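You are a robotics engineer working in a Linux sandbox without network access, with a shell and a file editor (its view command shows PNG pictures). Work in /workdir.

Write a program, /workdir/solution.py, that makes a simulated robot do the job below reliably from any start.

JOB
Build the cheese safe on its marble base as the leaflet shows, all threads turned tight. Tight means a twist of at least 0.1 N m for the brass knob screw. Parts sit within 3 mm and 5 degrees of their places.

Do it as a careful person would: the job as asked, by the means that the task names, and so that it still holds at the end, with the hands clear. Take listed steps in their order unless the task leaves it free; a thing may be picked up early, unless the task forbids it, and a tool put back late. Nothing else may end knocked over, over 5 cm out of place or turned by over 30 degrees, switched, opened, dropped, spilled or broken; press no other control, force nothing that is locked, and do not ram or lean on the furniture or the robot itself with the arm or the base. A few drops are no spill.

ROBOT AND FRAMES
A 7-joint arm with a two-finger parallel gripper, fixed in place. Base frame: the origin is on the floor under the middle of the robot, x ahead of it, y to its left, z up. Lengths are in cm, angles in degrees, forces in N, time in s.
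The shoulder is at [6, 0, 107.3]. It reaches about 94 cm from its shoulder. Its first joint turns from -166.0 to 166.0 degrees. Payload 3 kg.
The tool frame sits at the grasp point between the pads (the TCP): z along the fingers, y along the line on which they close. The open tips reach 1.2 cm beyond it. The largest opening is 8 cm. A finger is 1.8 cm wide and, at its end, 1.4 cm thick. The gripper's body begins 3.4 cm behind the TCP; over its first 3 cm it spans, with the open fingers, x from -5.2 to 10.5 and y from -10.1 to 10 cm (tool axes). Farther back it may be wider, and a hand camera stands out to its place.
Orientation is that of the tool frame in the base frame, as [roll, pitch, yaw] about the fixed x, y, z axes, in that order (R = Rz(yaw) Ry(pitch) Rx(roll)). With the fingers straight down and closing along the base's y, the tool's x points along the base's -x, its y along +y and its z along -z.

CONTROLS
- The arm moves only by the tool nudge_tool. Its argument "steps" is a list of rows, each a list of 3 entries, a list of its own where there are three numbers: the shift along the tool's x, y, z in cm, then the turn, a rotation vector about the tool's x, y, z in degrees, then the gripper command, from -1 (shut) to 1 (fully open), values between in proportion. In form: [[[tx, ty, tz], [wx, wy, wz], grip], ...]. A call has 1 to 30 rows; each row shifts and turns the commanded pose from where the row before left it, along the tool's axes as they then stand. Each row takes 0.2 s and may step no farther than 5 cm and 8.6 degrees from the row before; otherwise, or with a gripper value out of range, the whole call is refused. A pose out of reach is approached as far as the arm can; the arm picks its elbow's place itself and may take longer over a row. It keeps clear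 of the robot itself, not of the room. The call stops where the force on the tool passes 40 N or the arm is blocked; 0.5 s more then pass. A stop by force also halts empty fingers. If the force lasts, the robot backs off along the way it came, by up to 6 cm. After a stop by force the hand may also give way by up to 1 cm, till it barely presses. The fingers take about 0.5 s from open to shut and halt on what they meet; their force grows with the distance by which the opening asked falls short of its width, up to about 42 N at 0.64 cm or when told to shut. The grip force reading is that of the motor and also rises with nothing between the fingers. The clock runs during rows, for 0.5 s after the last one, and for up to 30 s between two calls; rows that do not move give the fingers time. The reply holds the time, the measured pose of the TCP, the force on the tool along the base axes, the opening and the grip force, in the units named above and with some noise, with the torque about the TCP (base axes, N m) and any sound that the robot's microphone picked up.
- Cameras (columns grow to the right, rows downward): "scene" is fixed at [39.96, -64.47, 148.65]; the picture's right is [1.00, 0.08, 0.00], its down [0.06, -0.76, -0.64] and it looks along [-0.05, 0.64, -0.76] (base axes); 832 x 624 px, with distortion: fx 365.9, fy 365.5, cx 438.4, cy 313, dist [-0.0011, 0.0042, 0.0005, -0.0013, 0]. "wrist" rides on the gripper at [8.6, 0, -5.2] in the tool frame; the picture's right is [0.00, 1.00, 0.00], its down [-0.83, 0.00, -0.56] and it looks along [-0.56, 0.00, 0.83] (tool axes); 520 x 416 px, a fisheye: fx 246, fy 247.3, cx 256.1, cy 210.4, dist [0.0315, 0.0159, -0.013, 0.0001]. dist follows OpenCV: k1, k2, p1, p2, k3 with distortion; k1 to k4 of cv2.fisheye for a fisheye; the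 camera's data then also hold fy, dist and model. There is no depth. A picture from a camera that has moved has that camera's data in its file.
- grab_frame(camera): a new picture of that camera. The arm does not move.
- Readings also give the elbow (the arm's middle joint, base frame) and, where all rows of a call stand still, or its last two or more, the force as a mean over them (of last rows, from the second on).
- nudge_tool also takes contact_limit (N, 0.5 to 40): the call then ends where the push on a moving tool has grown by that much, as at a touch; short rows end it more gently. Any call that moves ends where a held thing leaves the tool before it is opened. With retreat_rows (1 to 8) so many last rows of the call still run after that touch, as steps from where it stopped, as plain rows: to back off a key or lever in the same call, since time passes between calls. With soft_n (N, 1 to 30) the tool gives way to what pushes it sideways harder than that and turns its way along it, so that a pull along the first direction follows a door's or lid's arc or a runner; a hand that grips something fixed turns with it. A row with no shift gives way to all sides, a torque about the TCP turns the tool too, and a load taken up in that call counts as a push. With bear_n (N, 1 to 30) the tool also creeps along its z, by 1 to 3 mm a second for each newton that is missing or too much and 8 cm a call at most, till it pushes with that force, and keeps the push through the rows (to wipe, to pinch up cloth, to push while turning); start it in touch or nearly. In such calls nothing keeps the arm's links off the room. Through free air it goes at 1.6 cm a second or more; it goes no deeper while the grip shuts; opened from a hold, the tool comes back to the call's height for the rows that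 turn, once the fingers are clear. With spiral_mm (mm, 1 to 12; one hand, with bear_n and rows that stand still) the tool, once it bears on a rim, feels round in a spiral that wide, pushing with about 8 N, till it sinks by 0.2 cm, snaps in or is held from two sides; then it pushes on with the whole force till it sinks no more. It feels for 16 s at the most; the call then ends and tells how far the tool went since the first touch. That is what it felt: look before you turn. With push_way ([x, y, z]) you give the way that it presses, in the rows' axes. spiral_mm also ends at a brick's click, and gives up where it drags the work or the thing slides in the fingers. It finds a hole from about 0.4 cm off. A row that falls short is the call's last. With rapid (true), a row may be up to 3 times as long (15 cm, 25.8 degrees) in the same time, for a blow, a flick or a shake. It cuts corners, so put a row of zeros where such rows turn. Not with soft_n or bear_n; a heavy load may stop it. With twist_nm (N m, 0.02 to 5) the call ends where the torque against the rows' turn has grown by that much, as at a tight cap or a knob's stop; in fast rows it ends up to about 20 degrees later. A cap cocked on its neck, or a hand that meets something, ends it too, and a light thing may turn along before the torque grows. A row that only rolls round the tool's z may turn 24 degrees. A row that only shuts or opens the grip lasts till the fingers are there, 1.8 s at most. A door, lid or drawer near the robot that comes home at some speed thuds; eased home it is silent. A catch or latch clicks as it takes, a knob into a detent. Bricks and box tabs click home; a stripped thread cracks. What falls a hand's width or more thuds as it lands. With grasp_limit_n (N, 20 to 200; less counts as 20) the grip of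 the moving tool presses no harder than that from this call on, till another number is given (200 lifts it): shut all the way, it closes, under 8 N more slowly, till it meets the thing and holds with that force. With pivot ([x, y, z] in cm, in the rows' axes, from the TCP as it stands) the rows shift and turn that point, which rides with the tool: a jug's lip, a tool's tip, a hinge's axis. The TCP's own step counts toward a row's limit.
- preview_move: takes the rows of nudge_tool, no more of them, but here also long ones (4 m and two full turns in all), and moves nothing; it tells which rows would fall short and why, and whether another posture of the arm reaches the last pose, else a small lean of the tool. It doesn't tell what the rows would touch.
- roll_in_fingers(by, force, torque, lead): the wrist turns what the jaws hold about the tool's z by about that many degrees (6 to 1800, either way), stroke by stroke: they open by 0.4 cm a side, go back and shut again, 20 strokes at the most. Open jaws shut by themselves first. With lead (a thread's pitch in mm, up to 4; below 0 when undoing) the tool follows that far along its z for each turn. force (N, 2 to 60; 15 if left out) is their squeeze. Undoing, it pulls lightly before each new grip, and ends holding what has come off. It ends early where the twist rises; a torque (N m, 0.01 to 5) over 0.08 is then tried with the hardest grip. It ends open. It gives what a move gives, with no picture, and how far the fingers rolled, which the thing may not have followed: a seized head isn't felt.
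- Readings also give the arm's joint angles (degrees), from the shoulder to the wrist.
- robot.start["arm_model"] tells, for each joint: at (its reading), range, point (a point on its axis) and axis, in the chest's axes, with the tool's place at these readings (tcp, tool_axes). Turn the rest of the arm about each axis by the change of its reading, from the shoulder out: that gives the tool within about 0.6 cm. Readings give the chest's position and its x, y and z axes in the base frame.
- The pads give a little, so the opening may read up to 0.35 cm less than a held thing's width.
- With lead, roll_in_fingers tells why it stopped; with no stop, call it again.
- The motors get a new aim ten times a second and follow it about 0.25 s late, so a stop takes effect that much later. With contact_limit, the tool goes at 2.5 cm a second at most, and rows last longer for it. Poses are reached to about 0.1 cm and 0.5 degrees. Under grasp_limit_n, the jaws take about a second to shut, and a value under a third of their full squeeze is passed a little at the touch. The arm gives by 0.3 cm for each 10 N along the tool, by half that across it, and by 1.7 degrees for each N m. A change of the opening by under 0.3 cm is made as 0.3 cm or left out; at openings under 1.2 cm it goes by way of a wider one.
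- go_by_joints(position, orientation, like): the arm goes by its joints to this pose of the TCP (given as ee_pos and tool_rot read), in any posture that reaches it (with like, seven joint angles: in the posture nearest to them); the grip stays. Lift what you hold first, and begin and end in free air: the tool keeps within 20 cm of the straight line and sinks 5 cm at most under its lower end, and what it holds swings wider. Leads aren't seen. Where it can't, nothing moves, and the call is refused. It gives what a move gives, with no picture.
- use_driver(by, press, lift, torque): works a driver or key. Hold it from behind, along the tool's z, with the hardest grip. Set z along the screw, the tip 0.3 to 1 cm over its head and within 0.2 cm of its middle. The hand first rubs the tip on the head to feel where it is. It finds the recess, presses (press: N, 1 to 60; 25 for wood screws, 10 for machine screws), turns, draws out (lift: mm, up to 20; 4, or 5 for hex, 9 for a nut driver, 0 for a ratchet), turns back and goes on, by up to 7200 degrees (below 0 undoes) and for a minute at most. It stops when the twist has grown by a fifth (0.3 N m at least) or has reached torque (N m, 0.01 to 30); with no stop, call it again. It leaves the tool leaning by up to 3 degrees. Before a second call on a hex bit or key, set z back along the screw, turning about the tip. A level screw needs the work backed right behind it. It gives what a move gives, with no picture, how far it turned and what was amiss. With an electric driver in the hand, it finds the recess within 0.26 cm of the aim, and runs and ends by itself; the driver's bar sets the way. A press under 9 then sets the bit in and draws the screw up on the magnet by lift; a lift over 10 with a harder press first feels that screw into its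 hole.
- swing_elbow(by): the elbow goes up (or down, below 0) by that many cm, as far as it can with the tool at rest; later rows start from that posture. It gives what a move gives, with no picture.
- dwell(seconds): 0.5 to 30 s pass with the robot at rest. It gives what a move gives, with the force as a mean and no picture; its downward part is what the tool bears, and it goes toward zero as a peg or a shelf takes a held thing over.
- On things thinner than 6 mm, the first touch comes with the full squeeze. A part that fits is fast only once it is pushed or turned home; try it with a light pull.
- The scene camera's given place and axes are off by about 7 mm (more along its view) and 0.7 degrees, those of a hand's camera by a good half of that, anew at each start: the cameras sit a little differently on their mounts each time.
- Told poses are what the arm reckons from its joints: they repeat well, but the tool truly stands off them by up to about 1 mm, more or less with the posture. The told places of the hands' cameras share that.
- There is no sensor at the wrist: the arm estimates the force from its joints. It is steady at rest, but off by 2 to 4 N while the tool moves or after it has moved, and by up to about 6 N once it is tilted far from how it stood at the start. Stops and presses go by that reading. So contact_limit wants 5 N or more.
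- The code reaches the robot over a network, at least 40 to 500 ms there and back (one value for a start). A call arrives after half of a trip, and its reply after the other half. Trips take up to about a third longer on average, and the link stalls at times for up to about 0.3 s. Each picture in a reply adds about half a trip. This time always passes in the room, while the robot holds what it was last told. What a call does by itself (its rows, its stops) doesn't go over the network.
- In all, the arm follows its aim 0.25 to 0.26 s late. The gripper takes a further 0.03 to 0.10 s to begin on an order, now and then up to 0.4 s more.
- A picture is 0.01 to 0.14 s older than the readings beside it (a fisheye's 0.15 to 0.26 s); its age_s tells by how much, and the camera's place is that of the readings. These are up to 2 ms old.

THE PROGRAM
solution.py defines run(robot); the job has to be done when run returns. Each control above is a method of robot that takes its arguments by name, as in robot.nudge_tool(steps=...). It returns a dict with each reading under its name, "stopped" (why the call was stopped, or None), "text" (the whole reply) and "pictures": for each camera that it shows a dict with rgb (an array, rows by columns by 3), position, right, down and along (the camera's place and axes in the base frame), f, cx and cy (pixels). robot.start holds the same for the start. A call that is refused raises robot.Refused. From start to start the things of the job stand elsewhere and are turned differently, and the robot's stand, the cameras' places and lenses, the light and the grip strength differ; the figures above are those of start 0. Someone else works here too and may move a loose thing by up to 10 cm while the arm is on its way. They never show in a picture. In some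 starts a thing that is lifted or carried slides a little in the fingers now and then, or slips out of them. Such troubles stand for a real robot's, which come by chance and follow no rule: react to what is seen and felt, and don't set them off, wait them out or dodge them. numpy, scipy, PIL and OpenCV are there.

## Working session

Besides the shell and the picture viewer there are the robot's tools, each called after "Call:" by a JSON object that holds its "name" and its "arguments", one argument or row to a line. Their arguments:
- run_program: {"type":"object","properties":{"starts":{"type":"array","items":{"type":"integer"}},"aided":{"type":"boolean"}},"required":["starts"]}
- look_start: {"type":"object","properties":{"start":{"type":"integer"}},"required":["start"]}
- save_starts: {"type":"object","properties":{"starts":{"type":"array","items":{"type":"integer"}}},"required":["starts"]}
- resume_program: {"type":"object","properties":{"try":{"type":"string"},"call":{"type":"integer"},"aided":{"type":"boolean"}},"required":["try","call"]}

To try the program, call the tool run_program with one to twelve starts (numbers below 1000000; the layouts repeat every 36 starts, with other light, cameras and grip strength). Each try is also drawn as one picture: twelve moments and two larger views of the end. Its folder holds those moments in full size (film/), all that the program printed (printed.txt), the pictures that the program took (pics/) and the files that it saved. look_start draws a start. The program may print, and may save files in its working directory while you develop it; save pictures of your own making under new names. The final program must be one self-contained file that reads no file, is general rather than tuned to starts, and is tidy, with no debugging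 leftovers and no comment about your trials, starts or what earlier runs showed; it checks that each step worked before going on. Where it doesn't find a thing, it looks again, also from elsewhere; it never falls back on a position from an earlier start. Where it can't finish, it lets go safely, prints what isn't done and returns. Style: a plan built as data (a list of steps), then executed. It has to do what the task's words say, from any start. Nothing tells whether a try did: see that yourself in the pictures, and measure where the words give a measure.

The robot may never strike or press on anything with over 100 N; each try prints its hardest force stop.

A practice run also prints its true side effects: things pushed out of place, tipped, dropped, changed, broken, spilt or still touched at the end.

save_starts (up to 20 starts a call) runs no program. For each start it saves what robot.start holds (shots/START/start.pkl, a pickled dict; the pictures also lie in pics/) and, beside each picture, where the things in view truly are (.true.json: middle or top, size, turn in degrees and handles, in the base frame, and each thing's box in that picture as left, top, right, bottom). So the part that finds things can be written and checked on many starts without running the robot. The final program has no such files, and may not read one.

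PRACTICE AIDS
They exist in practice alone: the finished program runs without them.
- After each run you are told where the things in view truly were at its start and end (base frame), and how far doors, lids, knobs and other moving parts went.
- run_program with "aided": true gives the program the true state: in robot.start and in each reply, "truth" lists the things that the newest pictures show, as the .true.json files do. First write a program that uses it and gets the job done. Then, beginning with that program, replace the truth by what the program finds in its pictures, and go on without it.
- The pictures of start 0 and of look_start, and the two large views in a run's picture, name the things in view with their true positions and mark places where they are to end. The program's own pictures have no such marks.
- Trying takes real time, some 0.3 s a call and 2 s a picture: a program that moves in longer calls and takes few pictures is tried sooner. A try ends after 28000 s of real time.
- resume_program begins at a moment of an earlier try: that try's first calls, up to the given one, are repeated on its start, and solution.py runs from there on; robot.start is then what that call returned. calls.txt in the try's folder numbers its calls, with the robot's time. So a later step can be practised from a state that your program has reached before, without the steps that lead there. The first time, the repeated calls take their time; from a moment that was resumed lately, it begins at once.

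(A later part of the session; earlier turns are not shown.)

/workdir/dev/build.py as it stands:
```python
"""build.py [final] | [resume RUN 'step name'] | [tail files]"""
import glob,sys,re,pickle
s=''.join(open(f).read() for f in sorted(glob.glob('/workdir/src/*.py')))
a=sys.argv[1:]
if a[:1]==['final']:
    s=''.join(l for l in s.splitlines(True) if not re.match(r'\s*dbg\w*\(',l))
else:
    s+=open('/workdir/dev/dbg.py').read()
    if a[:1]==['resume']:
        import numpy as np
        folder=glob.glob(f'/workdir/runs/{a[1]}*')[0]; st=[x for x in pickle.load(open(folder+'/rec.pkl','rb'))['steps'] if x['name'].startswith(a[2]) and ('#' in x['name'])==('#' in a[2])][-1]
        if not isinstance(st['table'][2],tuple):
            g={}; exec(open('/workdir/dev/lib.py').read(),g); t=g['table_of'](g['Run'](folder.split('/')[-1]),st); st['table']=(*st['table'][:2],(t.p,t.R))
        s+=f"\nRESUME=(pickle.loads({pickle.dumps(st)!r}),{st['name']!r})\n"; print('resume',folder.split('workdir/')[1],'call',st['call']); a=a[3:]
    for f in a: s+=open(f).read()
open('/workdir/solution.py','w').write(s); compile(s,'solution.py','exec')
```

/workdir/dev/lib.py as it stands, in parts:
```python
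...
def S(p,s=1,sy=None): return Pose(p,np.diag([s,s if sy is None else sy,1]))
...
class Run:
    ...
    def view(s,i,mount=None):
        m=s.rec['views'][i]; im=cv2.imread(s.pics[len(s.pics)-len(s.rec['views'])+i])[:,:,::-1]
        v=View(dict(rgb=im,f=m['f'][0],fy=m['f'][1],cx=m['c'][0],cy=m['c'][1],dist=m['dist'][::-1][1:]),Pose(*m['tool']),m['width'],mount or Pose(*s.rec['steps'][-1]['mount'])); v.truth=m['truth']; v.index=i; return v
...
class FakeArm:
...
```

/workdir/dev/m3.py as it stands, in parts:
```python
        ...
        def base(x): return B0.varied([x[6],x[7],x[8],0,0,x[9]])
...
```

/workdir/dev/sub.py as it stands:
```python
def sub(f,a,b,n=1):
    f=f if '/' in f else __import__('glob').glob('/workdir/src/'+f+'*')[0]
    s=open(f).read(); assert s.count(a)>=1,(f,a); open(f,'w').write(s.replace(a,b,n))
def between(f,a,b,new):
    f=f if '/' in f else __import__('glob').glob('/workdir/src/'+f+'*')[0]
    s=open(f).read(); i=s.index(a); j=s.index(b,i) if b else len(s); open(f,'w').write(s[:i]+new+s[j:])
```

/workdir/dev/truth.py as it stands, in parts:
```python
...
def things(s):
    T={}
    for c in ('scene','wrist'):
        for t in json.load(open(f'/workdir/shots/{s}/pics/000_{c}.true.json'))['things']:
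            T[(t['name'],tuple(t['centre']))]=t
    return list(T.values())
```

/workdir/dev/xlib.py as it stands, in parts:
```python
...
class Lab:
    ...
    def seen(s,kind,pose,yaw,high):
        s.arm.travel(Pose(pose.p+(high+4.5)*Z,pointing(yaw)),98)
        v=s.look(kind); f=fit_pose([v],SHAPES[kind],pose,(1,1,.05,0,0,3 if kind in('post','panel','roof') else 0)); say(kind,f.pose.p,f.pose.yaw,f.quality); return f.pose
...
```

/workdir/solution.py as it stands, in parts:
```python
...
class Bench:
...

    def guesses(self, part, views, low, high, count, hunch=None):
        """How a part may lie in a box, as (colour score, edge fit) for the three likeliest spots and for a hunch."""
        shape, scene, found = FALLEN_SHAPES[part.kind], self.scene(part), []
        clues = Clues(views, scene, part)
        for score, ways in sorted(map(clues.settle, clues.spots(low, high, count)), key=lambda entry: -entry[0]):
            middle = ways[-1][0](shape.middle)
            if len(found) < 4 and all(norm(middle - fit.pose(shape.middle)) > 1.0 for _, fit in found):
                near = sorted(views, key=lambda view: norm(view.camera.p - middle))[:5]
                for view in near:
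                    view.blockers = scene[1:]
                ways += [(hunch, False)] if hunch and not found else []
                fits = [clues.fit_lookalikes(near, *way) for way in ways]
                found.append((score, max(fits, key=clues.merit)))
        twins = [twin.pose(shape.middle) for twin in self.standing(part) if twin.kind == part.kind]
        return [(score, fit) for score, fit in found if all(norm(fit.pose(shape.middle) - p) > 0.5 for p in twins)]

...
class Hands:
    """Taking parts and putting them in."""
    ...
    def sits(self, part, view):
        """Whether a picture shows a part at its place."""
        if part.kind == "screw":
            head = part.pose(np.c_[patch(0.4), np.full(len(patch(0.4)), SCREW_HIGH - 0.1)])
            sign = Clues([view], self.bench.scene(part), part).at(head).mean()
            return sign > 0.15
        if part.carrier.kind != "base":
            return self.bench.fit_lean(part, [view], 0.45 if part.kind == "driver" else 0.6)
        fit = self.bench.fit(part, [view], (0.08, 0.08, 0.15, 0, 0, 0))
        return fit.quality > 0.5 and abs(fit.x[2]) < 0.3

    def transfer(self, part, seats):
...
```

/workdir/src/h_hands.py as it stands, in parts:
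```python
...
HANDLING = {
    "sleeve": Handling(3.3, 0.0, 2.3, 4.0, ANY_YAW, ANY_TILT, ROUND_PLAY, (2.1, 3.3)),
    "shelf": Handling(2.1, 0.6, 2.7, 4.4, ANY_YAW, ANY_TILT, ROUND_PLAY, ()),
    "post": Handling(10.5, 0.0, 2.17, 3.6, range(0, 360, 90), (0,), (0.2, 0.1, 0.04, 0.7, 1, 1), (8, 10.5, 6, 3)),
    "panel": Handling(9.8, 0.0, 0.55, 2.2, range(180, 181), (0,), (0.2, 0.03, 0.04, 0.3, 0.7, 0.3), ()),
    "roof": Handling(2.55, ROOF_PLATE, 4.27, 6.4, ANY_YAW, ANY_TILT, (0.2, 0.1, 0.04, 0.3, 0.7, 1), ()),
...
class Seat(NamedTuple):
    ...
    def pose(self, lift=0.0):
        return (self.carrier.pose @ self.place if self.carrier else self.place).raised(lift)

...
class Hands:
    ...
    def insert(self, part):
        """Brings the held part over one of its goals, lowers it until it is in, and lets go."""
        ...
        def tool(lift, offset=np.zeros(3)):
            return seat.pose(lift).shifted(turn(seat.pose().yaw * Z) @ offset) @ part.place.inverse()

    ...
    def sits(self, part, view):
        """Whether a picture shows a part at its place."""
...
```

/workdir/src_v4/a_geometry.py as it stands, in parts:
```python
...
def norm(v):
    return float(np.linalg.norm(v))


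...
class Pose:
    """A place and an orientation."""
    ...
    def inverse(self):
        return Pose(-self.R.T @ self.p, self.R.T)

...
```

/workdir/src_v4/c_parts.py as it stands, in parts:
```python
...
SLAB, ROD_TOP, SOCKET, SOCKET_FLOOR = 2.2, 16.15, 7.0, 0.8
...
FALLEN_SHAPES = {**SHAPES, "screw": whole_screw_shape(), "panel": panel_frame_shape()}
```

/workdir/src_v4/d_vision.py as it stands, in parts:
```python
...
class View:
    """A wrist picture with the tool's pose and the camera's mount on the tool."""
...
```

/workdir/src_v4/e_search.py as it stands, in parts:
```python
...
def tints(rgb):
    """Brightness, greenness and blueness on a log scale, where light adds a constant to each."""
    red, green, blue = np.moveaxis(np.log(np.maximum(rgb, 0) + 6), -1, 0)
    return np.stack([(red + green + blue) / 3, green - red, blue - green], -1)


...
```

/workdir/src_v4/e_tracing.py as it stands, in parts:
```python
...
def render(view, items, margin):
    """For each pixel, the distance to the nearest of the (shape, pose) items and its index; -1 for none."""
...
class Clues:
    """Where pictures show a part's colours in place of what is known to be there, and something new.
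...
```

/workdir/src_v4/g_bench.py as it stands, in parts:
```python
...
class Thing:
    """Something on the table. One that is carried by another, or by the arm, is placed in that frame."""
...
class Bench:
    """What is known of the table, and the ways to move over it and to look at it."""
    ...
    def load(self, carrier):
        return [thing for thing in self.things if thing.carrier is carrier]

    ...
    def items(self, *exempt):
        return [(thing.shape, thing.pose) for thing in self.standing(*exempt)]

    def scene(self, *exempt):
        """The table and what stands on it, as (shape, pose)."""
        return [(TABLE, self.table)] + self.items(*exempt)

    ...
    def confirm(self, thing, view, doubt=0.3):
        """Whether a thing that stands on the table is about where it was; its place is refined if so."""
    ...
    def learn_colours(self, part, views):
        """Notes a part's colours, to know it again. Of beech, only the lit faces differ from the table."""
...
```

```bash
cd /workdir && sed -n 583,596p src/h_hands.py && cat > dev/t_sits.py <<'E'
import sys; sys.path.insert(0,'/workdir/dev')
from lib import *
from multiprocessing import Pool
STEPS={'slide the sleeve':'sleeve','slide the shelf':'shelf','set post':'post','slide in panel':'panel','put on the roof':'roof','put on the knob':'knob'}
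def mk(R,st):
    arm=FakeArm(); arm.mount=Pose(*st['mount']); b=Bench(arm); b.table_z,b.table_tint=st['table'][:2]; b.table=Pose(*st['table'][2])
    b.things=[Thing(k,Pose(*p)) for k,p,_ in st['things']]
    for t,(_,_,c) in zip(b.things,st['things']): t.carrier=None if c is None else arm if c<0 else b.things[c]
    return b
def measure(b,part,view):
    fit=b.fit(part,[view],(0.08,0.08,0.15,0,0,0)); scene=b.scene(part)
    where=render(view,scene+[(FALLEN_SHAPES[part.kind],part.pose)],-0.08)[1]==len(scene)
    s=Clues([view],scene,part).signs[0][where]
    return round(fit.quality,2),round(float(fit.x[2]),2),round(float(s.mean()) if len(s) else -1,2),len(s)
def one(run):
    R=Run(run); S=R.rec['steps']; out=[]; calls=np.array([v['call'] for v in R.rec['views']]); seen={}
    for a,c in zip(S,S[1:]):
        kind=next((k for n,k in STEPS.items() if a['name'].startswith(n)),None)
        if not kind or '#' in a['name'] or '#' in c['name']: continue
        seen[kind]=seen.get(kind,0)+1
        if seen[kind] not in (1,4): continue
        b0,b1=mk(R,a),mk(R,c); base=b1.one('base')
        if norm(b0.one('base').pose.p-base.pose.p)>.3: continue
        i=[j for j,(t0,t1) in enumerate(zip(b0.things,b1.things)) if t1.kind==kind and t1.carrier is base and t0.carrier is not b0.one('base')]
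        idx=np.flatnonzero((calls>a['call'])&(calls<=c['call']))
        if len(i)!=1 or len(idx)>9: continue
        p0,p1=b0.things[i[0]],b1.things[i[0]]
        near=[j for j in idx if R.rec['views'][j]['width']>HANDLING[kind].width+.5 and norm((R.rec['views'][j]['tool'][0]-p0.pose.p)[:2])<7][:3]
        if not near: continue
        b0.learn_colours(p0,[R.view(j) for j in near]); p1.colours=p0.colours
        out.append((kind,'pos',run,measure(b1,p1,R.view(idx[-1]))))
        prev=[j for j in range(idx[0]) if norm((R.rec['views'][j]['tool'][0]-base.pose.p)[:2])<12 and R.rec['views'][j]['width']>2.4][-(3 if kind=='sleeve' else 1):]
        for j in prev: out.append((kind,'neg',run,measure(b1,p1,R.view(j))))
    return out
if __name__=='__main__':
    runs=[d.split('/')[-2] for d in sorted(glob.glob('/workdir/runs/06[1359]_*/rec.pkl')+glob.glob('/workdir/runs/074_*/rec.pkl'))]
    res=sum(Pool(os.cpu_count()).map(one,runs[::int(sys.argv[1])]),[]); pickle.dump(res,open('/tmp/sits.pkl','wb'))
    for kind in STEPS.values():
        for t in('pos','neg'):
            m=np.array([r[3] for r in res if r[0]==kind and r[1]==t])
            if len(m): print(kind,t,len(m),'q',np.percentile(m[:,0],[0,10,50,90,100]),'col',np.percentile(m[:,2],[0,10,50,90,100]),'n',m[:,3].min(),'edge-pass',((m[:,0]>.5)&(abs(m[:,1])<.3)).sum())
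E
nproc; time OMP_NUM_THREADS=1 OPENBLAS_NUM_THREADS=1 timeout 400 python3 dev/t_sits.py 1
```

```text
            if planned.gap(part.pose)[0] < 1.0 and planned.gap(part.pose)[1] < 10:
                arm.creep(before())
                views.append(arm.picture())
                if bench.confirm(part.ground, views[-1], 0.2) or norm(part.pose.p - unconfirmed_at) < 0.4:
                    if part.ground.kind in LOOSE_HOLDERS:
                        bench.fit_lean(part, views)
                    if part.colours is None:
                        bench.learn_colours(part, views)
                    if planned.gap(part.pose)[1] < 4 or part.kind != "post":
                        return grasp
                unconfirmed_at = part.pose.p
        raise Trouble(f"the hand cannot get at the {part.kind} or at its place")

    def pinch(self, part, tool):
2
sleeve pos 34 q [0.74  0.843 0.93  0.98  1.   ] col [0.14  0.36  0.59  0.657 0.7  ] n 560.0 edge-pass 34
sleeve neg 102 q [0.    0.15  0.36  0.558 0.75 ] col [0.    0.01  0.035 0.149 0.26 ] n 80.0 edge-pass 13
shelf pos 38 q [0.76 0.8  0.84 0.88 0.91] col [0.24  0.33  0.375 0.433 0.46 ] n 10532.0 edge-pass 38
shelf neg 38 q [0.23  0.26  0.34  0.396 0.49 ] col [0.01 0.01 0.01 0.02 0.02] n 9232.0 edge-pass 0
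post pos 65 q [0.63 0.84 0.93 0.98 1.  ] col [0.02  0.114 0.19  0.418 0.56 ] n 2868.0 edge-pass 65
post neg 65 q [0.08  0.154 0.29  0.38  0.49 ] col [0.   0.   0.04 0.09 0.21] n 32.0 edge-pass 0
panel pos 68 q [0.62  0.937 1.    1.    1.   ] col [0.07  0.167 0.39  0.476 0.58 ] n 1096.0 edge-pass 68
panel neg 68 q [0.   0.   0.   0.07 0.22] col [0.   0.   0.   0.01 0.06] n 952.0 edge-pass 0
roof pos 30 q [0.79  0.908 0.95  0.98  0.99 ] col [0.02  0.059 0.1   0.151 0.17 ] n 44064.0 edge-pass 30
roof neg 30 q [0.15  0.2   0.295 0.394 0.46 ] col [0.    0.    0.    0.011 0.03 ] n 42476.0 edge-pass 0
knob pos 33 q [0.84  0.86  0.93  0.966 0.98 ] col [0.16  0.264 0.4   0.46  0.49 ] n 2356.0 edge-pass 33
knob neg 33 q [0.04  0.124 0.19  0.288 0.36 ] col [0. 0. 0. 0. 0.] n 2460.0 edge-pass 0
real	5m33.381s
user	9m58.566s
sys	0m33.300s
```

```bash
cd /workdir && cat > /tmp/t2.py <<'E'
import sys; sys.path.insert(0,'/workdir/dev')
from t_sits import *
res=pickle.load(open('/tmp/sits.pkl','rb'))
print([r[3] for r in res if r[:2]==('sleeve','neg') and r[3][0]>.5])
print(sorted([r[3] for r in res if r[:2]==('sleeve','pos')],key=lambda m:m[2])[:5])
def beech(b,part,view):
    base=b.one('base')
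    indices=render(view,[(base.shape,base.pose),(part.shape,part.pose)],-0.08)[1]
    blue=tints(view.image)[...,2]
    if (indices==1).sum()==0: return np.nan
    return np.median(blue[indices==0])-np.median(blue[indices==1])
def two(run):
    R=Run(run); S=R.rec['steps']; calls=np.array([v['call'] for v in R.rec['views']]); out=[]
    for a,c in zip(S,S[1:]):
        if a['name'].startswith('slide the sleeve') and c['name'].startswith('slide the shelf') and '#' not in a['name']+c['name']:
            b0,b=mk(R,a),mk(R,c); p=b.one('sleeve'); idx=np.flatnonzero((calls>a['call'])&(calls<=c['call']))
            if norm(b0.one('base').pose.p-b.one('base').pose.p)>.3: continue
            out.append(('pos',beech(b,p,R.view(idx[-1]))))
            for j in (idx[0]-1,idx[0]-2,idx[0]-4): out.append(('neg',beech(b,p,R.view(j))))
    return out
runs=[d.split('/')[-2] for d in sorted(glob.glob('/workdir/runs/06[1359]_*/rec.pkl')+glob.glob('/workdir/runs/074_*/rec.pkl'))]
o=sum(Pool(2).map(two,runs),[])
for t in('pos','neg'): print(t,np.nanpercentile([x for k,x in o if k==t],[0,5,50,95,100]))
E
time OMP_NUM_THREADS=1 OPENBLAS_NUM_THREADS=1 timeout 100 python3 /tmp/t2.py
```

```text
[(0.61, -0.02, 0.03, 232), (0.63, -0.0, 0.02, 328), (0.54, 0.01, 0.01, 324), (0.62, -0.0, 0.02, 224), (0.56, 0.01, 0.05, 356), (0.56, -0.01, 0.06, 352), (0.6, 0.01, 0.01, 344), (0.58, 0.0, 0.02, 360), (0.67, -0.01, 0.04, 220), (0.59, -0.01, 0.01, 332), (0.6, 0.0, 0.01, 196), (0.75, -0.01, 0.03, 208), (0.54, 0.0, 0.01, 384)]
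[(0.93, 0.01, 0.14, 604), (0.95, -0.04, 0.26, 688), (1.0, 0.01, 0.3, 620), (0.92, -0.02, 0.33, 560), (0.89, -0.01, 0.43, 632)]
pos [0.224 0.253 0.306 0.439 0.453]
neg [0.05  0.061 0.095 0.158 0.187]
real	0m14.849s
user	0m24.684s
sys	0m1.965s
```

```bash
cd /workdir && sed -n 117,177p src/g_bench.py | grep -v dbg; cat > /tmp/t3.py <<'E'
import sys,json; sys.path.insert(0,'/workdir/dev')
from t_sits import *
def views(run):
    d=f'runs/{run}/'; G=[int(l.split()[0]) for l in open(d+'calls.txt') if 'grab_frame' in l]
    fs=sorted(glob.glob(d+'pics/*_wrist.png'),key=lambda f:int(f.split('/')[-1].split('_')[0]))[1:]
    return dict(zip(G,fs))
for run,twin,learn,tests in (('076_start91','061_start55',(45,47),(58,61)),('076_start94','065_start58',(45,47),(58,61))):
    R=Run(twin); st=[s for s in R.rec['steps'] if s['name'].startswith('slide the sleeve')][0]; b=mk(R,st); told=Pose(*st['told']); F=views(run)
    def V(c):
        j=json.load(open(F[c][:-3]+'json')); cam=Pose(j['position'],np.array([j['right'],j['down'],j['along']]).T)
        return View(dict(j,rgb=cv2.imread(F[c])[:,:,::-1]),cam@told.inverse(),7,told)
    p,base=b.one('sleeve'),b.one('base'); was=p.pose; vs=[V(c) for c in learn]; print(b.confirm(p,vs[-1],.5),p.pose.p-was.p); b.learn_colours(p,vs[-1:])
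    p.carrier,p.place=base,Pose(SLAB*Z)
    for c in tests:
        v=V(c); p.lost=True; p.carrier=None; ok=b.confirm(base,v,.6); p.lost=False; p.carrier=base
        print(run,c,v.tool.p,ok,measure(b,p,v))
    print('letgo',V(79).tool.p)
E
time OMP_NUM_THREADS=1 timeout 100 python3 /tmp/t3.py
```

```text
    # Moving

    def way_to(self, goal, level):
        """Stations that lead over everything to above the goal.

        A held part is carried low, to keep a fall short. The empty hand cruises. Level keeps the goal's height.
        """
        arm, shares = self.arm, np.linspace(0, 1, 40)[:, None]
        doubt = FARTHEST_MOVE * any(thing.doubted for thing in self.standing())
        relief = Relief(self.items(), self.table_z).widened(SIDEROOM + doubt)
        start, end = arm.stations_to(goal)
        line = start + shares * (end - start)
        least = np.maximum(line[:, 2], self.table_z + CRUISE)
        if self.load(arm) or level:
            least = np.r_[np.full(len(line) - 1, level * end[2]), end[2]]
        body = np.vstack([hand_cloud(arm.width)] + [held.place(held.shape.cloud) @ turn(slip * Y)
                                                    for held in self.load(arm) for slip in (-10, 0, 10)])
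        bodies = np.array([body @ pose_at(station).R.T for station in line])
        across = unit(np.cross(Z, end[:3] - start[:3]))

        def bent(first, second):
            way = line.copy()
            way[:, :3] += 3 * shares * (1 - shares) * ((1 - shares) * first + shares * second) * across
            needed = way[:, 2] + HEADROOM - relief.gap(bodies + way[:, None, :3])
            way[:, 2] = ndimage.grey_closing(np.maximum(needed, least), 5)
            return way

        def risk(way):
            falls = way[:, 2] + bodies[..., 2].min(1) - self.table_z
            exposure = 1 + 0.25 * falls + 2 * (relief.at(way) > self.table_z + 0.5) + [
                0.7 * max(0.0, 8 + 0.6 * fall - self.from_edge(p)) + max(0.0, norm(p - SHOULDER) - 82)
                for p, fall in zip(way[:, :3], falls)]
            return np.linalg.norm(np.diff(way[:, :3], axis=0, prepend=[start[:3]]), axis=1) @ exposure

        bends = product(range(-24, 25, 12), repeat=2)
        way = min((bent(*bend) for bend in bends), key=risk) if self.load(arm) else bent(0, 0)
        tall = self.surroundings().cloud
        tall = tall[tall[:, 2] > self.table_z + 10]
        for station in way:
            station[2] += next((extra for extra in range(0, 12, 2) if clearance(
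                within_reach(pose_at(station).raised(extra)), arm.width, tall) > 1.5), 12)
        stairs = np.repeat(way, 2, axis=0)
        stairs[1:-1, 2] = np.repeat(np.maximum(way[1:, 2], way[:-1, 2]), 2)
        return [start, *stairs]

    def fly(self, goal, level=False):
        """Goes over everything to above the goal, as near as the arm reaches at that height."""
        arm, loaded = self.arm, bool(self.load(self.arm))
        spare = min(1.2, max(0.3, min(spare_reach(arm.aim), spare_reach(goal))))
        path = [within_reach(pose, spare) for pose in through(self.way_to(goal, level), 2 if loaded else 3.5)]
        arm.go(path)
        arm.raise_elbow()
        if arm.aim.gap(path[-1])[0] > 0.3 or arm.aim.gap(path[-1])[1] > 1:
            arm.move(path[-1])

    def look_from(self, tool, level=False):
        self.fly(tool, level)
        return self.arm.picture()

    # Measuring
Traceback (most recent call last):
  File "/tmp/t3.py", line 12, in <module>
    p,base=b.one('sleeve'),b.one('base'); was=p.pose; vs=[V(c) for c in learn]; print(b.confirm(p,vs[-1],.5),p.pose.p-was.p); b.learn_colours(p,vs[-1:])
                                                          ~^^^
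  File "/tmp/t3.py", line 10, in V
    j=json.load(open(F[c][:-3]+'json')); cam=Pose(j['position'],np.array([j['right'],j['down'],j['along']]).T)
                     ~^^^
KeyError: 45

real	0m1.576s
user	0m1.154s
sys	0m0.138s
```

```bash
cd /workdir && sed -i "s/^for run,twin,learn,tests in .*/for run,twin,tests in (('076_start91','061_start55',(58,61)),('076_start94','065_start58',(58,61))):/; s/^    def V(c):/    learn=[c for c in F if c<56][-2:]\n    def V(c):/" /tmp/t3.py && time OMP_NUM_THREADS=1 timeout 100 python3 /tmp/t3.py
```

```text
True [ 0.032 -0.135  0.   ]
076_start91 58 [46.856 33.431 98.64 ] True (0.74, -0.0, 0.01, 384)
076_start91 61 [29.118 40.827 98.667] True (0.4, 0.01, 0.02, 432)
letgo [46.928 33.44  93.388]
True [-0.053  0.042  0.   ]
076_start94 58 [46.625 39.385 98.66 ] True (0.44, 0.01, 0.01, 376)
076_start94 61 [26.086 43.638 98.663] True (0.39, 0.03, 0.01, 456)
letgo [46.595 39.194 93.327]
real	0m6.248s
user	0m5.333s
sys	0m0.460s
```

```bash
cd /workdir && python3 - <<'E'
import sys; sys.path.insert(0,'dev')
from sub import *
sub('h_hands','''        return fit.quality > 0.5 and abs(fit.x[2]) < 0.3
''','''        if part.kind == "sleeve" and fit.quality + 2 * self.bench.colour_sign(part, view) < 1:
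            return False        # the marble's veins can pass for its few edges
        return fit.quality > 0.56 and abs(fit.x[2]) < 0.3
''')
sub('g_bench','''    def guesses(self, part, views, low, high, count, hunch=None):
''','''    def colour_sign(self, part, view):
        """From 0 to 1, how much a picture shows a part's colours where the part should be."""
        scene = self.scene(part)
        where = render(view, scene + [(FALLEN_SHAPES[part.kind], part.pose)], -0.08)[1] == len(scene)
        return Clues([view], scene, part).signs[0][where].sum() / max(where.sum(), 1)

    def guesses(self, part, views, low, high, count, hunch=None):
''')
E
cat >> /tmp/t3.py <<'E'
    print([Hands(b).sits(p,V(c)) for c in tests], b.colour_sign(p,V(58)))
R=Run('074_start81'); S=R.rec['steps']; calls=np.array([v['call'] for v in R.rec['views']])
a,c=[s for s in S if s['name'].startswith('slide the s')][:2]; b0,b=mk(R,a),mk(R,c); idx=np.flatnonzero((calls>a['call'])&(calls<=c['call']))
b0.learn_colours(b0.one('sleeve'),[R.view(j) for j in idx[:2]]); p=b.one('sleeve'); p.colours=b0.one('sleeve').colours
print('pos',Hands(b).sits(p,R.view(idx[-1])),b.colour_sign(p,R.view(idx[-1])))
for j in (idx[-1]+1,idx[-1]+2): print(measure(b,p,R.view(j)))
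E
OMP_NUM_THREADS=1 timeout 100 python3 /tmp/t3.py | tail -8; python3 dev/build.py final; python3 dev/lint.py; cp solution.py final_077.py
```

```text
True [-0.053  0.042  0.   ]
076_start94 58 [46.625 39.385 98.66 ] True (0.44, 0.01, 0.01, 376)
076_start94 61 [26.086 43.638 98.663] True (0.39, 0.03, 0.01, 456)
letgo [46.595 39.194 93.327]
[False, False] 0.00267942848893785
pos True 0.6673205385925949
(0.78, 0.02, 0.19, 460)
(0.0, 0.0, -1, 0)
unused globals ['run']
unread attrs set()
undefined set()
2955 lines
```

Call:
{"name": "run_program", "arguments": {
  "starts": [95,96,97,98,99,100,101,102,103,105]
}}

```text
start 95: the program ran to its end; ended at 1483 s after 521 calls; force stops 0; side effects: none; picture: runs/077_start95/film.png
truly, at the start (base frame, cm): marble base middle [41.1, 56.9, 82.1], turned -45.0 degrees; beech spacer sleeve middle [62.9, 34.8, 76.1], turned 28.0 degrees; round cheese shelf middle [17.4, 60.8, 75.1], turned -50.0 degrees; grooved post middle [1.8, 70.4, 80.8], turned -37.0 degrees; grooved post middle [6.6, 66.9, 80.8], turned -37.0 degrees; grooved post middle [10.2, 71.7, 80.8], turned -37.0 degrees; grooved post middle [5.4, 75.3, 80.8], turned -37.0 degrees; gauze panel middle [54.6, 43.6, 79.7], turned -52.0 degrees; gauze panel middle [57.8, 46.1, 79.7], turned -52.0 degrees; gauze panel middle [60.9, 48.6, 79.7], turned -52.0 degrees; gauze panel middle [64.0, 51.1, 79.7], turned -52.0 degrees; green safe roof middle [29.2, 81.7, 75.4], turned 109.0 degrees; white china knob middle [56.7, 21.6, 75.0], turned -166.0 degrees; cross screwdriver middle [70.0, 31.9, 84.8], turned -121.0 degrees; panel holder middle [59.3, 47.4, 75.3], turned -52.0 degrees
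truly, at the end (base frame, cm): marble base middle [41.1, 56.9, 82.1], turned -45.0 degrees; beech spacer sleeve middle [41.1, 56.9, 78.3], turned -48.0 degrees; round cheese shelf middle [41.2, 56.9, 81.5], turned -89.0 degrees; grooved post middle [31.2, 56.9, 80.8], turned -45.0 degrees; grooved post middle [41.1, 47.0, 80.8], turned 45.0 degrees; grooved post middle [51.1, 56.9, 80.8], turned 134.0 degrees; gauze panel middle [36.2, 61.8, 81.1], turned -135.0 degrees; gauze panel middle [36.1, 51.9, 81.1], turned -45.0 degrees; gauze panel middle [46.0, 51.9, 81.1], turned -135.0 degrees; gauze panel middle [46.1, 61.8, 81.1], turned -45.0 degrees; green safe roof middle [41.2, 56.8, 87.6], turned -46.0 degrees; white china knob middle [41.2, 56.9, 90.0], turned -123.0 degrees; brass knob screw middle [41.1, 56.9, 90.5], turned 9.0 degrees; cross screwdriver middle [69.9, 32.1, 84.8], turned -120.0 degrees; screwdriver holder middle [68.6, 29.5, 76.2], turned -29.0 degrees; panel holder middle [59.3, 47.4, 75.3], turned -52.0 degrees
set post 2: it slipped out of the fingers
slide in panel 3: it slipped out of the fingers
The cheese safe is built.

start 96: the program ran to its end; ended at 1896 s after 666 calls; force stops 0; side effects: none; picture: runs/077_start96/film.png
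truly, at the start (base frame, cm): marble base middle [55.3, 47.2, 82.1], turned 131.0 degrees; beech spacer sleeve middle [81.8, 23.6, 76.1], turned -119.0 degrees; round cheese shelf middle [36.0, 60.6, 75.1], turned -48.0 degrees; grooved post middle [17.8, 66.2, 80.8], turned -50.0 degrees; grooved post middle [21.7, 61.6, 80.8], turned -50.0 degrees; grooved post middle [26.3, 65.5, 80.8], turned -50.0 degrees; grooved post middle [22.4, 70.1, 80.8], turned -50.0 degrees; gauze panel middle [64.6, 28.0, 79.7], turned -42.0 degrees; gauze panel middle [67.3, 31.0, 79.7], turned -42.0 degrees; gauze panel middle [70.0, 33.9, 79.7], turned -42.0 degrees; gauze panel middle [72.7, 36.9, 79.7], turned -42.0 degrees; green safe roof middle [47.9, 72.3, 75.4], turned -45.0 degrees; white china knob middle [54.4, 27.2, 75.0], turned 38.0 degrees; brass knob screw middle [67.9, 12.6, 78.0], turned -62.0 degrees; cross screwdriver middle [72.9, 15.4, 84.8], turned -156.0 degrees; panel holder middle [68.7, 32.4, 75.3], turned -42.0 degrees
truly, at the end (base frame, cm): marble base middle [55.3, 47.2, 82.1], turned 131.0 degrees; beech spacer sleeve middle [55.3, 47.2, 78.3], turned -161.0 degrees; round cheese shelf middle [55.4, 47.2, 81.5], turned -85.0 degrees; grooved post middle [45.4, 47.9, 80.8], turned -49.0 degrees; grooved post middle [54.6, 37.3, 80.8], turned 41.0 degrees; grooved post middle [65.2, 46.5, 80.8], turned 131.0 degrees; gauze panel middle [50.1, 42.6, 81.1], turned 131.0 degrees; gauze panel middle [59.9, 41.9, 81.1], turned 41.0 degrees; gauze panel middle [60.6, 51.8, 81.1], turned 131.0 degrees; green safe roof middle [55.3, 47.2, 87.6], turned 131.0 degrees; white china knob middle [55.4, 47.2, 90.0], turned 48.0 degrees; brass knob screw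 middle [55.3, 47.2, 90.5], turned 78.0 degrees; cross screwdriver middle [73.0, 15.4, 84.8], turned -157.0 degrees; screwdriver holder middle [70.5, 14.1, 76.2], turned -62.0 degrees; panel holder middle [68.7, 32.4, 75.3], turned -42.0 degrees
slide in panel 4: it slipped out of the fingers
run the screw into the knob: it slipped out of the fingers
run the screw into the knob: the screw went astray
run the screw into the knob: it slipped out of the fingers
The cheese safe is built.

start 97: the program ran to its end; ended at 1128 s after 434 calls; force stops 0; side effects: none; picture: runs/077_start97/film.png
truly, at the start (base frame, cm): marble base middle [44.1, 38.4, 82.1], turned -51.0 degrees; beech spacer sleeve middle [30.0, 30.3, 76.1], turned -27.0 degrees; round cheese shelf middle [25.5, 45.5, 75.1], turned -44.0 degrees; grooved post middle [7.5, 54.2, 80.8], turned -42.0 degrees; grooved post middle [12.0, 50.2, 80.8], turned -42.0 degrees; grooved post middle [16.0, 54.6, 80.8], turned -42.0 degrees; grooved post middle [11.5, 58.6, 80.8], turned -42.0 degrees; gauze panel middle [59.7, 22.3, 79.7], turned -35.0 degrees; gauze panel middle [62.0, 25.6, 79.7], turned -35.0 degrees; gauze panel middle [64.3, 28.9, 79.7], turned -35.0 degrees; gauze panel middle [66.6, 32.2, 79.7], turned -35.0 degrees; green safe roof middle [33.6, 63.6, 75.4], turned -139.0 degrees; white china knob middle [55.4, 12.7, 75.0], turned -91.0 degrees; brass knob screw middle [64.2, 5.8, 78.0], turned -41.0 degrees; panel holder middle [63.1, 27.3, 75.3], turned -35.0 degrees; cross screwdriver middle [68.0, 10.2, 84.8], turned -136.0 degrees
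truly, at the end (base frame, cm): marble base middle [44.1, 38.4, 82.1], turned -51.0 degrees; beech spacer sleeve middle [44.1, 38.4, 78.3], turned -18.0 degrees; round cheese shelf middle [44.1, 38.4, 81.5], turned -64.0 degrees; grooved post middle [43.1, 28.5, 80.8], turned 39.0 degrees; grooved post middle [54.0, 37.4, 80.8], turned 129.0 degrees; gauze panel middle [48.5, 32.9, 81.1], turned 39.0 degrees; gauze panel middle [49.6, 42.7, 81.1], turned 129.0 degrees; green safe roof middle [44.2, 38.4, 87.6], turned -141.0 degrees; white china knob middle [44.1, 38.3, 90.0], turned -54.0 degrees; brass knob screw middle [44.1, 38.4, 90.5], turned -19.0 degrees; cross screwdriver middle [68.1, 10.1, 84.8], turned -136.0 degrees; screwdriver holder middle [66.1, 7.9, 76.2], turned -42.0 degrees; panel holder middle [63.1, 27.3, 75.3], turned -35.0 degrees
The cheese safe is built.

start 98: the program ran to its end; ended at 1242 s after 467 calls; force stops 0; side effects: none; picture: runs/077_start98/film.png
truly, at the start (base frame, cm): marble base middle [48.9, 49.2, 82.1], turned -59.0 degrees; beech spacer sleeve middle [39.4, 32.6, 76.1], turned -124.0 degrees; round cheese shelf middle [28.1, 55.5, 75.1], turned 48.0 degrees; grooved post middle [12.5, 65.6, 80.8], turned -55.0 degrees; grooved post middle [15.9, 60.7, 80.8], turned -55.0 degrees; grooved post middle [20.8, 64.2, 80.8], turned -55.0 degrees; grooved post middle [17.4, 69.1, 80.8], turned -55.0 degrees; gauze panel middle [58.4, 28.8, 79.7], turned -45.0 degrees; gauze panel middle [61.2, 31.6, 79.7], turned -45.0 degrees; gauze panel middle [64.1, 34.4, 79.7], turned -45.0 degrees; gauze panel middle [66.9, 37.3, 79.7], turned -45.0 degrees; green safe roof middle [33.9, 78.7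, 75.4], turned -82.0 degrees; white china knob middle [66.6, 7.5, 75.0], turned -163.0 degrees; post holder middle [16.7, 64.9, 75.1], turned -55.0 degrees
truly, at the end (base frame, cm): marble base middle [48.9, 49.2, 82.1], turned -59.0 degrees; beech spacer sleeve middle [48.9, 49.2, 78.3], turned -124.0 degrees; round cheese shelf middle [49.0, 49.2, 81.5], turned 8.0 degrees; grooved post middle [46.6, 39.6, 80.8], turned 31.0 degrees; grooved post middle [51.3, 58.9, 80.8], turned -149.0 degrees; grooved post middle [39.3, 51.6, 80.8], turned -58.0 degrees; grooved post middle [58.6, 46.9, 80.8], turned 121.0 degrees; gauze panel middle [43.0, 45.6, 81.1], turned 121.0 degrees; gauze panel middle [52.6, 43.3, 81.1], turned 31.0 degrees; green safe roof middle [49.0, 49.2, 87.6], turned 121.0 degrees; white china knob middle [48.9, 49.2, 90.0], turned -125.0 degrees; brass knob screw middle [48.9, 49.2, 90.5], turned -159.0 degrees; cross screwdriver middle [75.2, 25.8, 84.8], turned -145.0 degrees; screwdriver holder middle [73.0, 23.9, 76.2], turned -46.0 degrees; panel holder middle [62.7, 33.0, 75.3], turned -45.0 degrees
tighten the screw: the screwdriver has shifted in the fingers
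The cheese safe is built.

start 99: the program ran to its end; ended at 1189 s after 445 calls; force stops 0; side effects: none; picture: runs/077_start99/film.png
truly, at the start (base frame, cm): marble base middle [38.1, 36.2, 82.1], turned -133.0 degrees; beech spacer sleeve middle [41.9, 18.1, 76.1], turned 88.0 degrees; round cheese shelf middle [21.2, 45.5, 75.1], turned -39.0 degrees; grooved post middle [4.0, 60.1, 80.8], turned -65.0 degrees; grooved post middle [6.5, 54.6, 80.8], turned -65.0 degrees; grooved post middle [11.9, 57.1, 80.8], turned -65.0 degrees; grooved post middle [9.4, 62.6, 80.8], turned -65.0 degrees; gauze panel middle [52.3, 24.1, 79.7], turned -45.0 degrees; gauze panel middle [55.1, 26.9, 79.7], turned -45.0 degrees; gauze panel middle [58.0, 29.7, 79.7], turned -45.0 degrees; gauze panel middle [60.8, 32.5, 79.7], turned -45.0 degrees; green safe roof middle [29.4, 66.3, 75.4], turned 118.0 degrees; white china knob middle [26.5, 25.9, 75.0], turned 128.0 degrees; post holder middle [7.9, 58.6, 75.1], turned -65.0 degrees
truly, at the end (base frame, cm): marble base middle [38.1, 36.2, 82.1], turned -133.0 degrees; beech spacer sleeve middle [38.1, 36.1, 78.3], turned 105.0 degrees; round cheese shelf middle [38.0, 36.1, 81.5], turned -52.0 degrees; grooved post middle [38.4, 26.3, 80.8], turned 47.0 degrees; grooved post middle [37.7, 46.1, 80.8], turned -133.0 degrees; grooved post middle [28.2, 35.8, 80.8], turned -43.0 degrees; grooved post middle [47.9, 36.5, 80.8], turned 137.0 degrees; gauze panel middle [43.2, 31.4, 81.1], turned 47.0 degrees; gauze panel middle [42.8, 41.3, 81.1], turned 137.0 degrees; green safe roof middle [38.1, 36.2, 87.6], turned 137.0 degrees; white china knob middle [38.1, 36.2, 90.0], turned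 113.0 degrees; brass knob screw middle [38.1, 36.2, 90.5], turned 6.0 degrees; cross screwdriver middle [61.0, 14.1, 84.8], turned -111.0 degrees; screwdriver holder middle [60.2, 11.3, 76.2], turned -15.0 degrees; panel holder middle [56.6, 28.3, 75.3], turned -45.0 degrees
The cheese safe is built.

start 100: the program ran to its end; ended at 1142 s after 421 calls; force stops 0; side effects: none; picture: runs/077_start100/film.png
truly, at the start (base frame, cm): marble base middle [45.3, 44.2, 82.1], turned -44.0 degrees; beech spacer sleeve middle [33.7, 27.3, 76.1], turned 94.0 degrees; round cheese shelf middle [25.3, 49.3, 75.1], turned -151.0 degrees; grooved post middle [8.7, 61.8, 80.8], turned -20.0 degrees; grooved post middle [14.3, 59.7, 80.8], turned -20.0 degrees; grooved post middle [16.4, 65.3, 80.8], turned -20.0 degrees; grooved post middle [10.7, 67.4, 80.8], turned -20.0 degrees; gauze panel middle [58.8, 29.6, 79.7], turned -48.0 degrees; gauze panel middle [61.7, 32.3, 79.7], turned -48.0 degrees; gauze panel middle [64.7, 35.0, 79.7], turned -48.0 degrees; gauze panel middle [67.6, 37.7, 79.7], turned -48.0 degrees; green safe roof middle [36.7, 70.3, 75.4], turned 101.0 degrees; white china knob middle [44.4, 21.5, 75.0], turned -4.0 degrees; brass knob screw middle [70.8, 18.2, 78.0], turned -42.0 degrees; panel holder middle [63.2, 33.7, 75.3], turned -48.0 degrees; cross screwdriver middle [74.6, 22.6, 84.8], turned -136.0 degrees
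truly, at the end (base frame, cm): marble base middle [45.2, 44.2, 82.1], turned -44.0 degrees; beech spacer sleeve middle [45.2, 44.2, 78.3], turned 110.0 degrees; round cheese shelf middle [45.2, 44.2, 81.5], turned -166.0 degrees; grooved post middle [35.3, 43.9, 80.8], turned -44.0 degrees; grooved post middle [45.0, 54.1, 80.8], turned -134.0 degrees; grooved post middle [45.5, 34.2, 80.8], turned 46.0 degrees; grooved post middle [55.1, 44.4, 80.8], turned 136.0 degrees; gauze panel middle [40.1, 49.0, 81.1], turned 46.0 degrees; gauze panel middle [50.3, 39.3, 81.1], turned 47.0 degrees; gauze panel middle [50.0, 49.3, 81.1], turned 137.0 degrees; green safe roof middle [45.2, 44.2, 87.6], turned 46.0 degrees; white china knob middle [45.2, 44.2, 90.0], turned 12.0 degrees; brass knob screw middle [45.2, 44.2, 90.5], turned 6.0 degrees; cross screwdriver middle [74.5, 22.2, 84.8], turned -147.0 degrees; screwdriver holder middle [72.8, 20.4, 76.2], turned -42.0 degrees; panel holder middle [63.2, 33.7, 75.3], turned -48.0 degrees
The cheese safe is built.

start 101: the program ran to its end; ended at 2009 s after 732 calls; force stops 0; side effects: none; picture: runs/077_start101/film.png
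truly, at the start (base frame, cm): marble base middle [55.0, 62.2, 82.1], turned -38.0 degrees; beech spacer sleeve middle [51.2, 35.3, 76.1], turned -146.0 degrees; round cheese shelf middle [31.1, 63.6, 75.1], turned -39.0 degrees; grooved post middle [15.6, 73.1, 80.8], turned -56.0 degrees; grooved post middle [18.9, 68.1, 80.8], turned -56.0 degrees; grooved post middle [23.9, 71.4, 80.8], turned -56.0 degrees; grooved post middle [20.5, 76.4, 80.8], turned -56.0 degrees; gauze panel middle [59.3, 36.1, 79.7], turned -44.0 degrees; gauze panel middle [62.1, 38.9, 79.7], turned -44.0 degrees; gauze panel middle [64.8, 41.8, 79.7], turned -44.0 degrees; gauze panel middle [67.6, 44.7, 79.7], turned -44.0 degrees; green safe roof middle [36.6, 83.0, 75.4], turned -140.0 degrees; white china knob middle [41.4, 49.4, 75.0], turned 153.0 degrees; post holder middle [19.7, 72.3, 75.1], turned -56.0 degrees
truly, at the end (base frame, cm): marble base middle [36.2, 63.9, 82.1], turned -41.0 degrees; beech spacer sleeve middle [36.2, 63.9, 78.3], turned -127.0 degrees; round cheese shelf middle [36.2, 63.9, 81.5], turned 40.0 degrees; grooved post middle [36.9, 54.1, 80.8], turned 49.0 degrees; grooved post middle [35.4, 73.8, 80.8], turned -131.0 degrees; grooved post middle [26.3, 63.2, 80.8], turned -41.0 degrees; grooved post middle [46.0, 64.7, 80.8], turned 139.0 degrees; gauze panel middle [30.8, 68.5, 81.1], turned 49.0 degrees; gauze panel middle [31.6, 58.6, 81.1], turned -40.0 degrees; gauze panel middle [41.4, 59.4, 81.1], turned 50.0 degrees; gauze panel middle [40.7, 69.3, 81.1], turned 140.0 degrees; green safe roof middle [36.1, 64.0, 87.6], turned 139.0 degrees; white china knob middle [36.1, 64.0, 90.0], turned 141.0 degrees; cross screwdriver middle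 [76.1, 30.6, 84.8], turned -137.0 degrees; screwdriver holder middle [74.1, 28.4, 76.2], turned -42.0 degrees; panel holder middle [63.5, 40.4, 75.3], turned -44.0 degrees
set post 1: it slipped out of the fingers
tighten the screw: it slipped out of the fingers
tighten the screw: the hand cannot get at the driver
tighten the screw: it slipped out of the fingers
The cheese safe is built.

start 102: the program ran to its end; ended at 1241 s after 442 calls; force stops 0; side effects: none; picture: runs/077_start102/film.png
truly, at the start (base frame, cm): marble base middle [37.5, 51.8, 82.1], turned -51.0 degrees; beech spacer sleeve middle [45.1, 37.9, 76.1], turned 50.0 degrees; round cheese shelf middle [18.5, 58.2, 75.1], turned -45.0 degrees; grooved post middle [2.9, 65.0, 80.8], turned -34.0 degrees; grooved post middle [7.8, 61.6, 80.8], turned -34.0 degrees; grooved post middle [11.2, 66.5, 80.8], turned -34.0 degrees; grooved post middle [6.3, 69.9, 80.8], turned -34.0 degrees; gauze panel middle [57.3, 40.2, 79.7], turned -37.0 degrees; gauze panel middle [59.7, 43.4, 79.7], turned -37.0 degrees; gauze panel middle [62.1, 46.6, 79.7], turned -37.0 degrees; gauze panel middle [64.5, 49.8, 79.7], turned -37.0 degrees; green safe roof middle [24.2, 81.1, 75.4], turned -175.0 degrees; white china knob middle [39.9, 33.9, 75.0], turned 104.0 degrees; brass knob screw middle [50.4, 25.4, 78.0], turned -74.0 degrees; post holder middle [7.0, 65.8, 75.1], turned -34.0 degrees; cross screwdriver middle [56.0, 27.1, 84.8], turned -168.0 degrees
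truly, at the end (base frame, cm): marble base middle [37.5, 51.8, 82.1], turned -51.0 degrees; round cheese shelf middle [37.5, 51.8, 81.5], turned -95.0 degrees; grooved post middle [36.4, 41.9, 80.8], turned 39.0 degrees; grooved post middle [47.4, 50.7, 80.8], turned 129.0 degrees; gauze panel middle [41.9, 46.3, 81.1], turned 39.0 degrees; gauze panel middle [43.0, 56.1, 81.1], turned 129.0 degrees; green safe roof middle [37.5, 51.8, 87.6], turned 129.0 degrees; white china knob middle [37.5, 51.8, 90.0], turned 82.0 degrees; brass knob screw middle [37.5, 51.8, 90.5], turned -133.0 degrees; cross screwdriver middle [55.5, 27.0, 84.8], turned -148.0 degrees; screwdriver holder middle [53.3, 26.2, 76.2], turned -74.0 degrees; panel holder middle [60.9, 45.0, 75.3], turned -37.0 degrees
set post 1: it slipped out of the fingers
The cheese safe is built.

start 103: the program ran to its end; ended at 1406 s after 463 calls; force stops 0; side effects: none; picture: runs/077_start103/film.png
truly, at the start (base frame, cm): marble base middle [49.5, 43.1, 82.1], turned -50.0 degrees; beech spacer sleeve middle [49.7, 18.0, 76.1], turned -61.0 degrees; round cheese shelf middle [28.4, 47.6, 75.1], turned -46.0 degrees; grooved post middle [9.8, 57.7, 80.8], turned -39.0 degrees; grooved post middle [14.5, 53.9, 80.8], turned -39.0 degrees; grooved post middle [18.3, 58.6, 80.8], turned -39.0 degrees; grooved post middle [13.6, 62.4, 80.8], turned -39.0 degrees; gauze panel middle [59.1, 23.6, 79.7], turned -52.0 degrees; gauze panel middle [62.2, 26.1, 79.7], turned -52.0 degrees; gauze panel middle [65.3, 28.6, 79.7], turned -52.0 degrees; gauze panel middle [68.5, 31.0, 79.7], turned -52.0 degrees; green safe roof middle [37.1, 73.6, 75.4], turned 146.0 degrees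; white china knob middle [66.5, -1.9, 75.0], turned -23.0 degrees; brass knob screw middle [77.0, 19.3, 78.0], turned -76.0 degrees; post holder middle [14.1, 58.2, 75.1], turned -39.0 degrees
truly, at the end (base frame, cm): marble base middle [49.5, 43.1, 82.1], turned -50.0 degrees; beech spacer sleeve middle [49.5, 43.1, 78.3], turned -51.0 degrees; grooved post middle [39.6, 44.0, 80.8], turned -51.0 degrees; grooved post middle [50.4, 52.9, 80.8], turned -140.0 degrees; grooved post middle [59.4, 42.1, 80.8], turned 130.0 degrees; gauze panel middle [45.1, 48.5, 81.1], turned 40.0 degrees; gauze panel middle [53.9, 37.7, 81.1], turned 40.0 degrees; green safe roof middle [49.5, 43.0, 87.6], turned 129.0 degrees; white china knob middle [49.5, 43.1, 90.0], turned 17.0 degrees; brass knob screw middle [49.5, 43.1, 90.5], turned -166.0 degrees; cross screwdriver middle [81.7, 21.2, 84.8], turned -170.0 degrees; screwdriver holder middle [79.0, 20.5, 76.2], turned -75.0 degrees; panel holder middle [63.8, 27.3, 75.3], turned -52.0 degrees; leaflet middle [73.8, 57.8, 87.3], turned -57.0 degrees
The cheese safe is built.

start 105: the program ran to its end; ended at 1298 s after 439 calls; force stops 0; side effects: none; picture: runs/077_start105/film.png
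truly, at the start (base frame, cm): marble base middle [56.7, 50.8, 82.1], turned -44.0 degrees; beech spacer sleeve middle [54.8, 32.6, 76.1], turned -21.0 degrees; round cheese shelf middle [34.0, 57.8, 75.1], turned -37.0 degrees; grooved post middle [21.4, 69.0, 80.8], turned -35.0 degrees; grooved post middle [26.2, 65.5, 80.8], turned -35.0 degrees; grooved post middle [29.7, 70.4, 80.8], turned -35.0 degrees; grooved post middle [24.8, 73.8, 80.8], turned -35.0 degrees; gauze panel middle [67.0, 29.5, 79.7], turned -41.0 degrees; gauze panel middle [69.6, 32.5, 79.7], turned -41.0 degrees; gauze panel middle [72.2, 35.5, 79.7], turned -41.0 degrees; gauze panel middle [74.8, 38.5, 79.7], turned -41.0 degrees; green safe roof middle [44.3, 78.3, 75.4], turned 65.0 degrees; white china knob middle [58.8, 26.8, 75.0], turned 109.0 degrees; brass knob screw middle [71.5, 14.6, 78.0], turned -46.0 degrees
truly, at the end (base frame, cm): marble base middle [56.7, 50.8, 82.1], turned -44.0 degrees; beech spacer sleeve middle [56.8, 50.8, 78.3], turned -6.0 degrees; round cheese shelf middle [56.8, 50.8, 81.5], turned -80.0 degrees; grooved post middle [46.8, 50.6, 80.8], turned -43.0 degrees; grooved post middle [57.0, 40.9, 80.8], turned 46.0 degrees; grooved post middle [66.6, 51.1, 80.8], turned 137.0 degrees; gauze panel middle [51.7, 55.6, 81.1], turned 46.0 degrees; gauze panel middle [52.0, 45.7, 81.1], turned -43.0 degrees; gauze panel middle [61.8, 46.0, 81.1], turned 47.0 degrees; gauze panel middle [61.5, 55.8, 81.1], turned -44.0 degrees; green safe roof middle [56.8, 50.8, 87.6], turned -44.0 degrees; white china knob middle [56.8, 50.9, 90.0], turned 125.0 degrees; brass knob screw middle [56.7, 50.8, 90.5], turned -3.0 degrees; cross screwdriver middle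 [75.7, 18.6, 84.8], turned -142.0 degrees; screwdriver holder middle [73.7, 16.6, 76.2], turned -46.0 degrees; panel holder middle [70.9, 34.0, 75.3], turned -41.0 degrees
The cheese safe is built.
```

```bash
cd /workdir; ls runs/077_start101 runs/077_start101/film; grep -n "use_driver\|roll_in" runs/077_start101/calls.txt; for s in 95 96 97 98 99 100 101 102 103 105; do echo $s $(grep -c use_driver runs/077_start$s/calls.txt); done; cat runs/077_start101/printed.txt
```

```text
runs/077_start101:
calls.txt
film
film.png
pics
printed.txt
solution.py

runs/077_start101/film:
00_0s.png
01_44s.png
02_128s.png
03_183s.png
04_302s.png
05_441s.png
06_682s.png
07_934s.png
08_1194s.png
09_1397s.png
10_1722s.png
11_2009s.png
482:482 1193.9 s roll_in_fingers
483:483 1247.2 s roll_in_fingers
718:718 1975.9 s use_driver
95 1
96 1
97 1
98 1
99 1
100 1
101 1
102 1
103 1
105 1
set post 1: it slipped out of the fingers
tighten the screw: it slipped out of the fingers
tighten the screw: the hand cannot get at the driver
tighten the screw: it slipped out of the fingers
The cheese safe is built.
```

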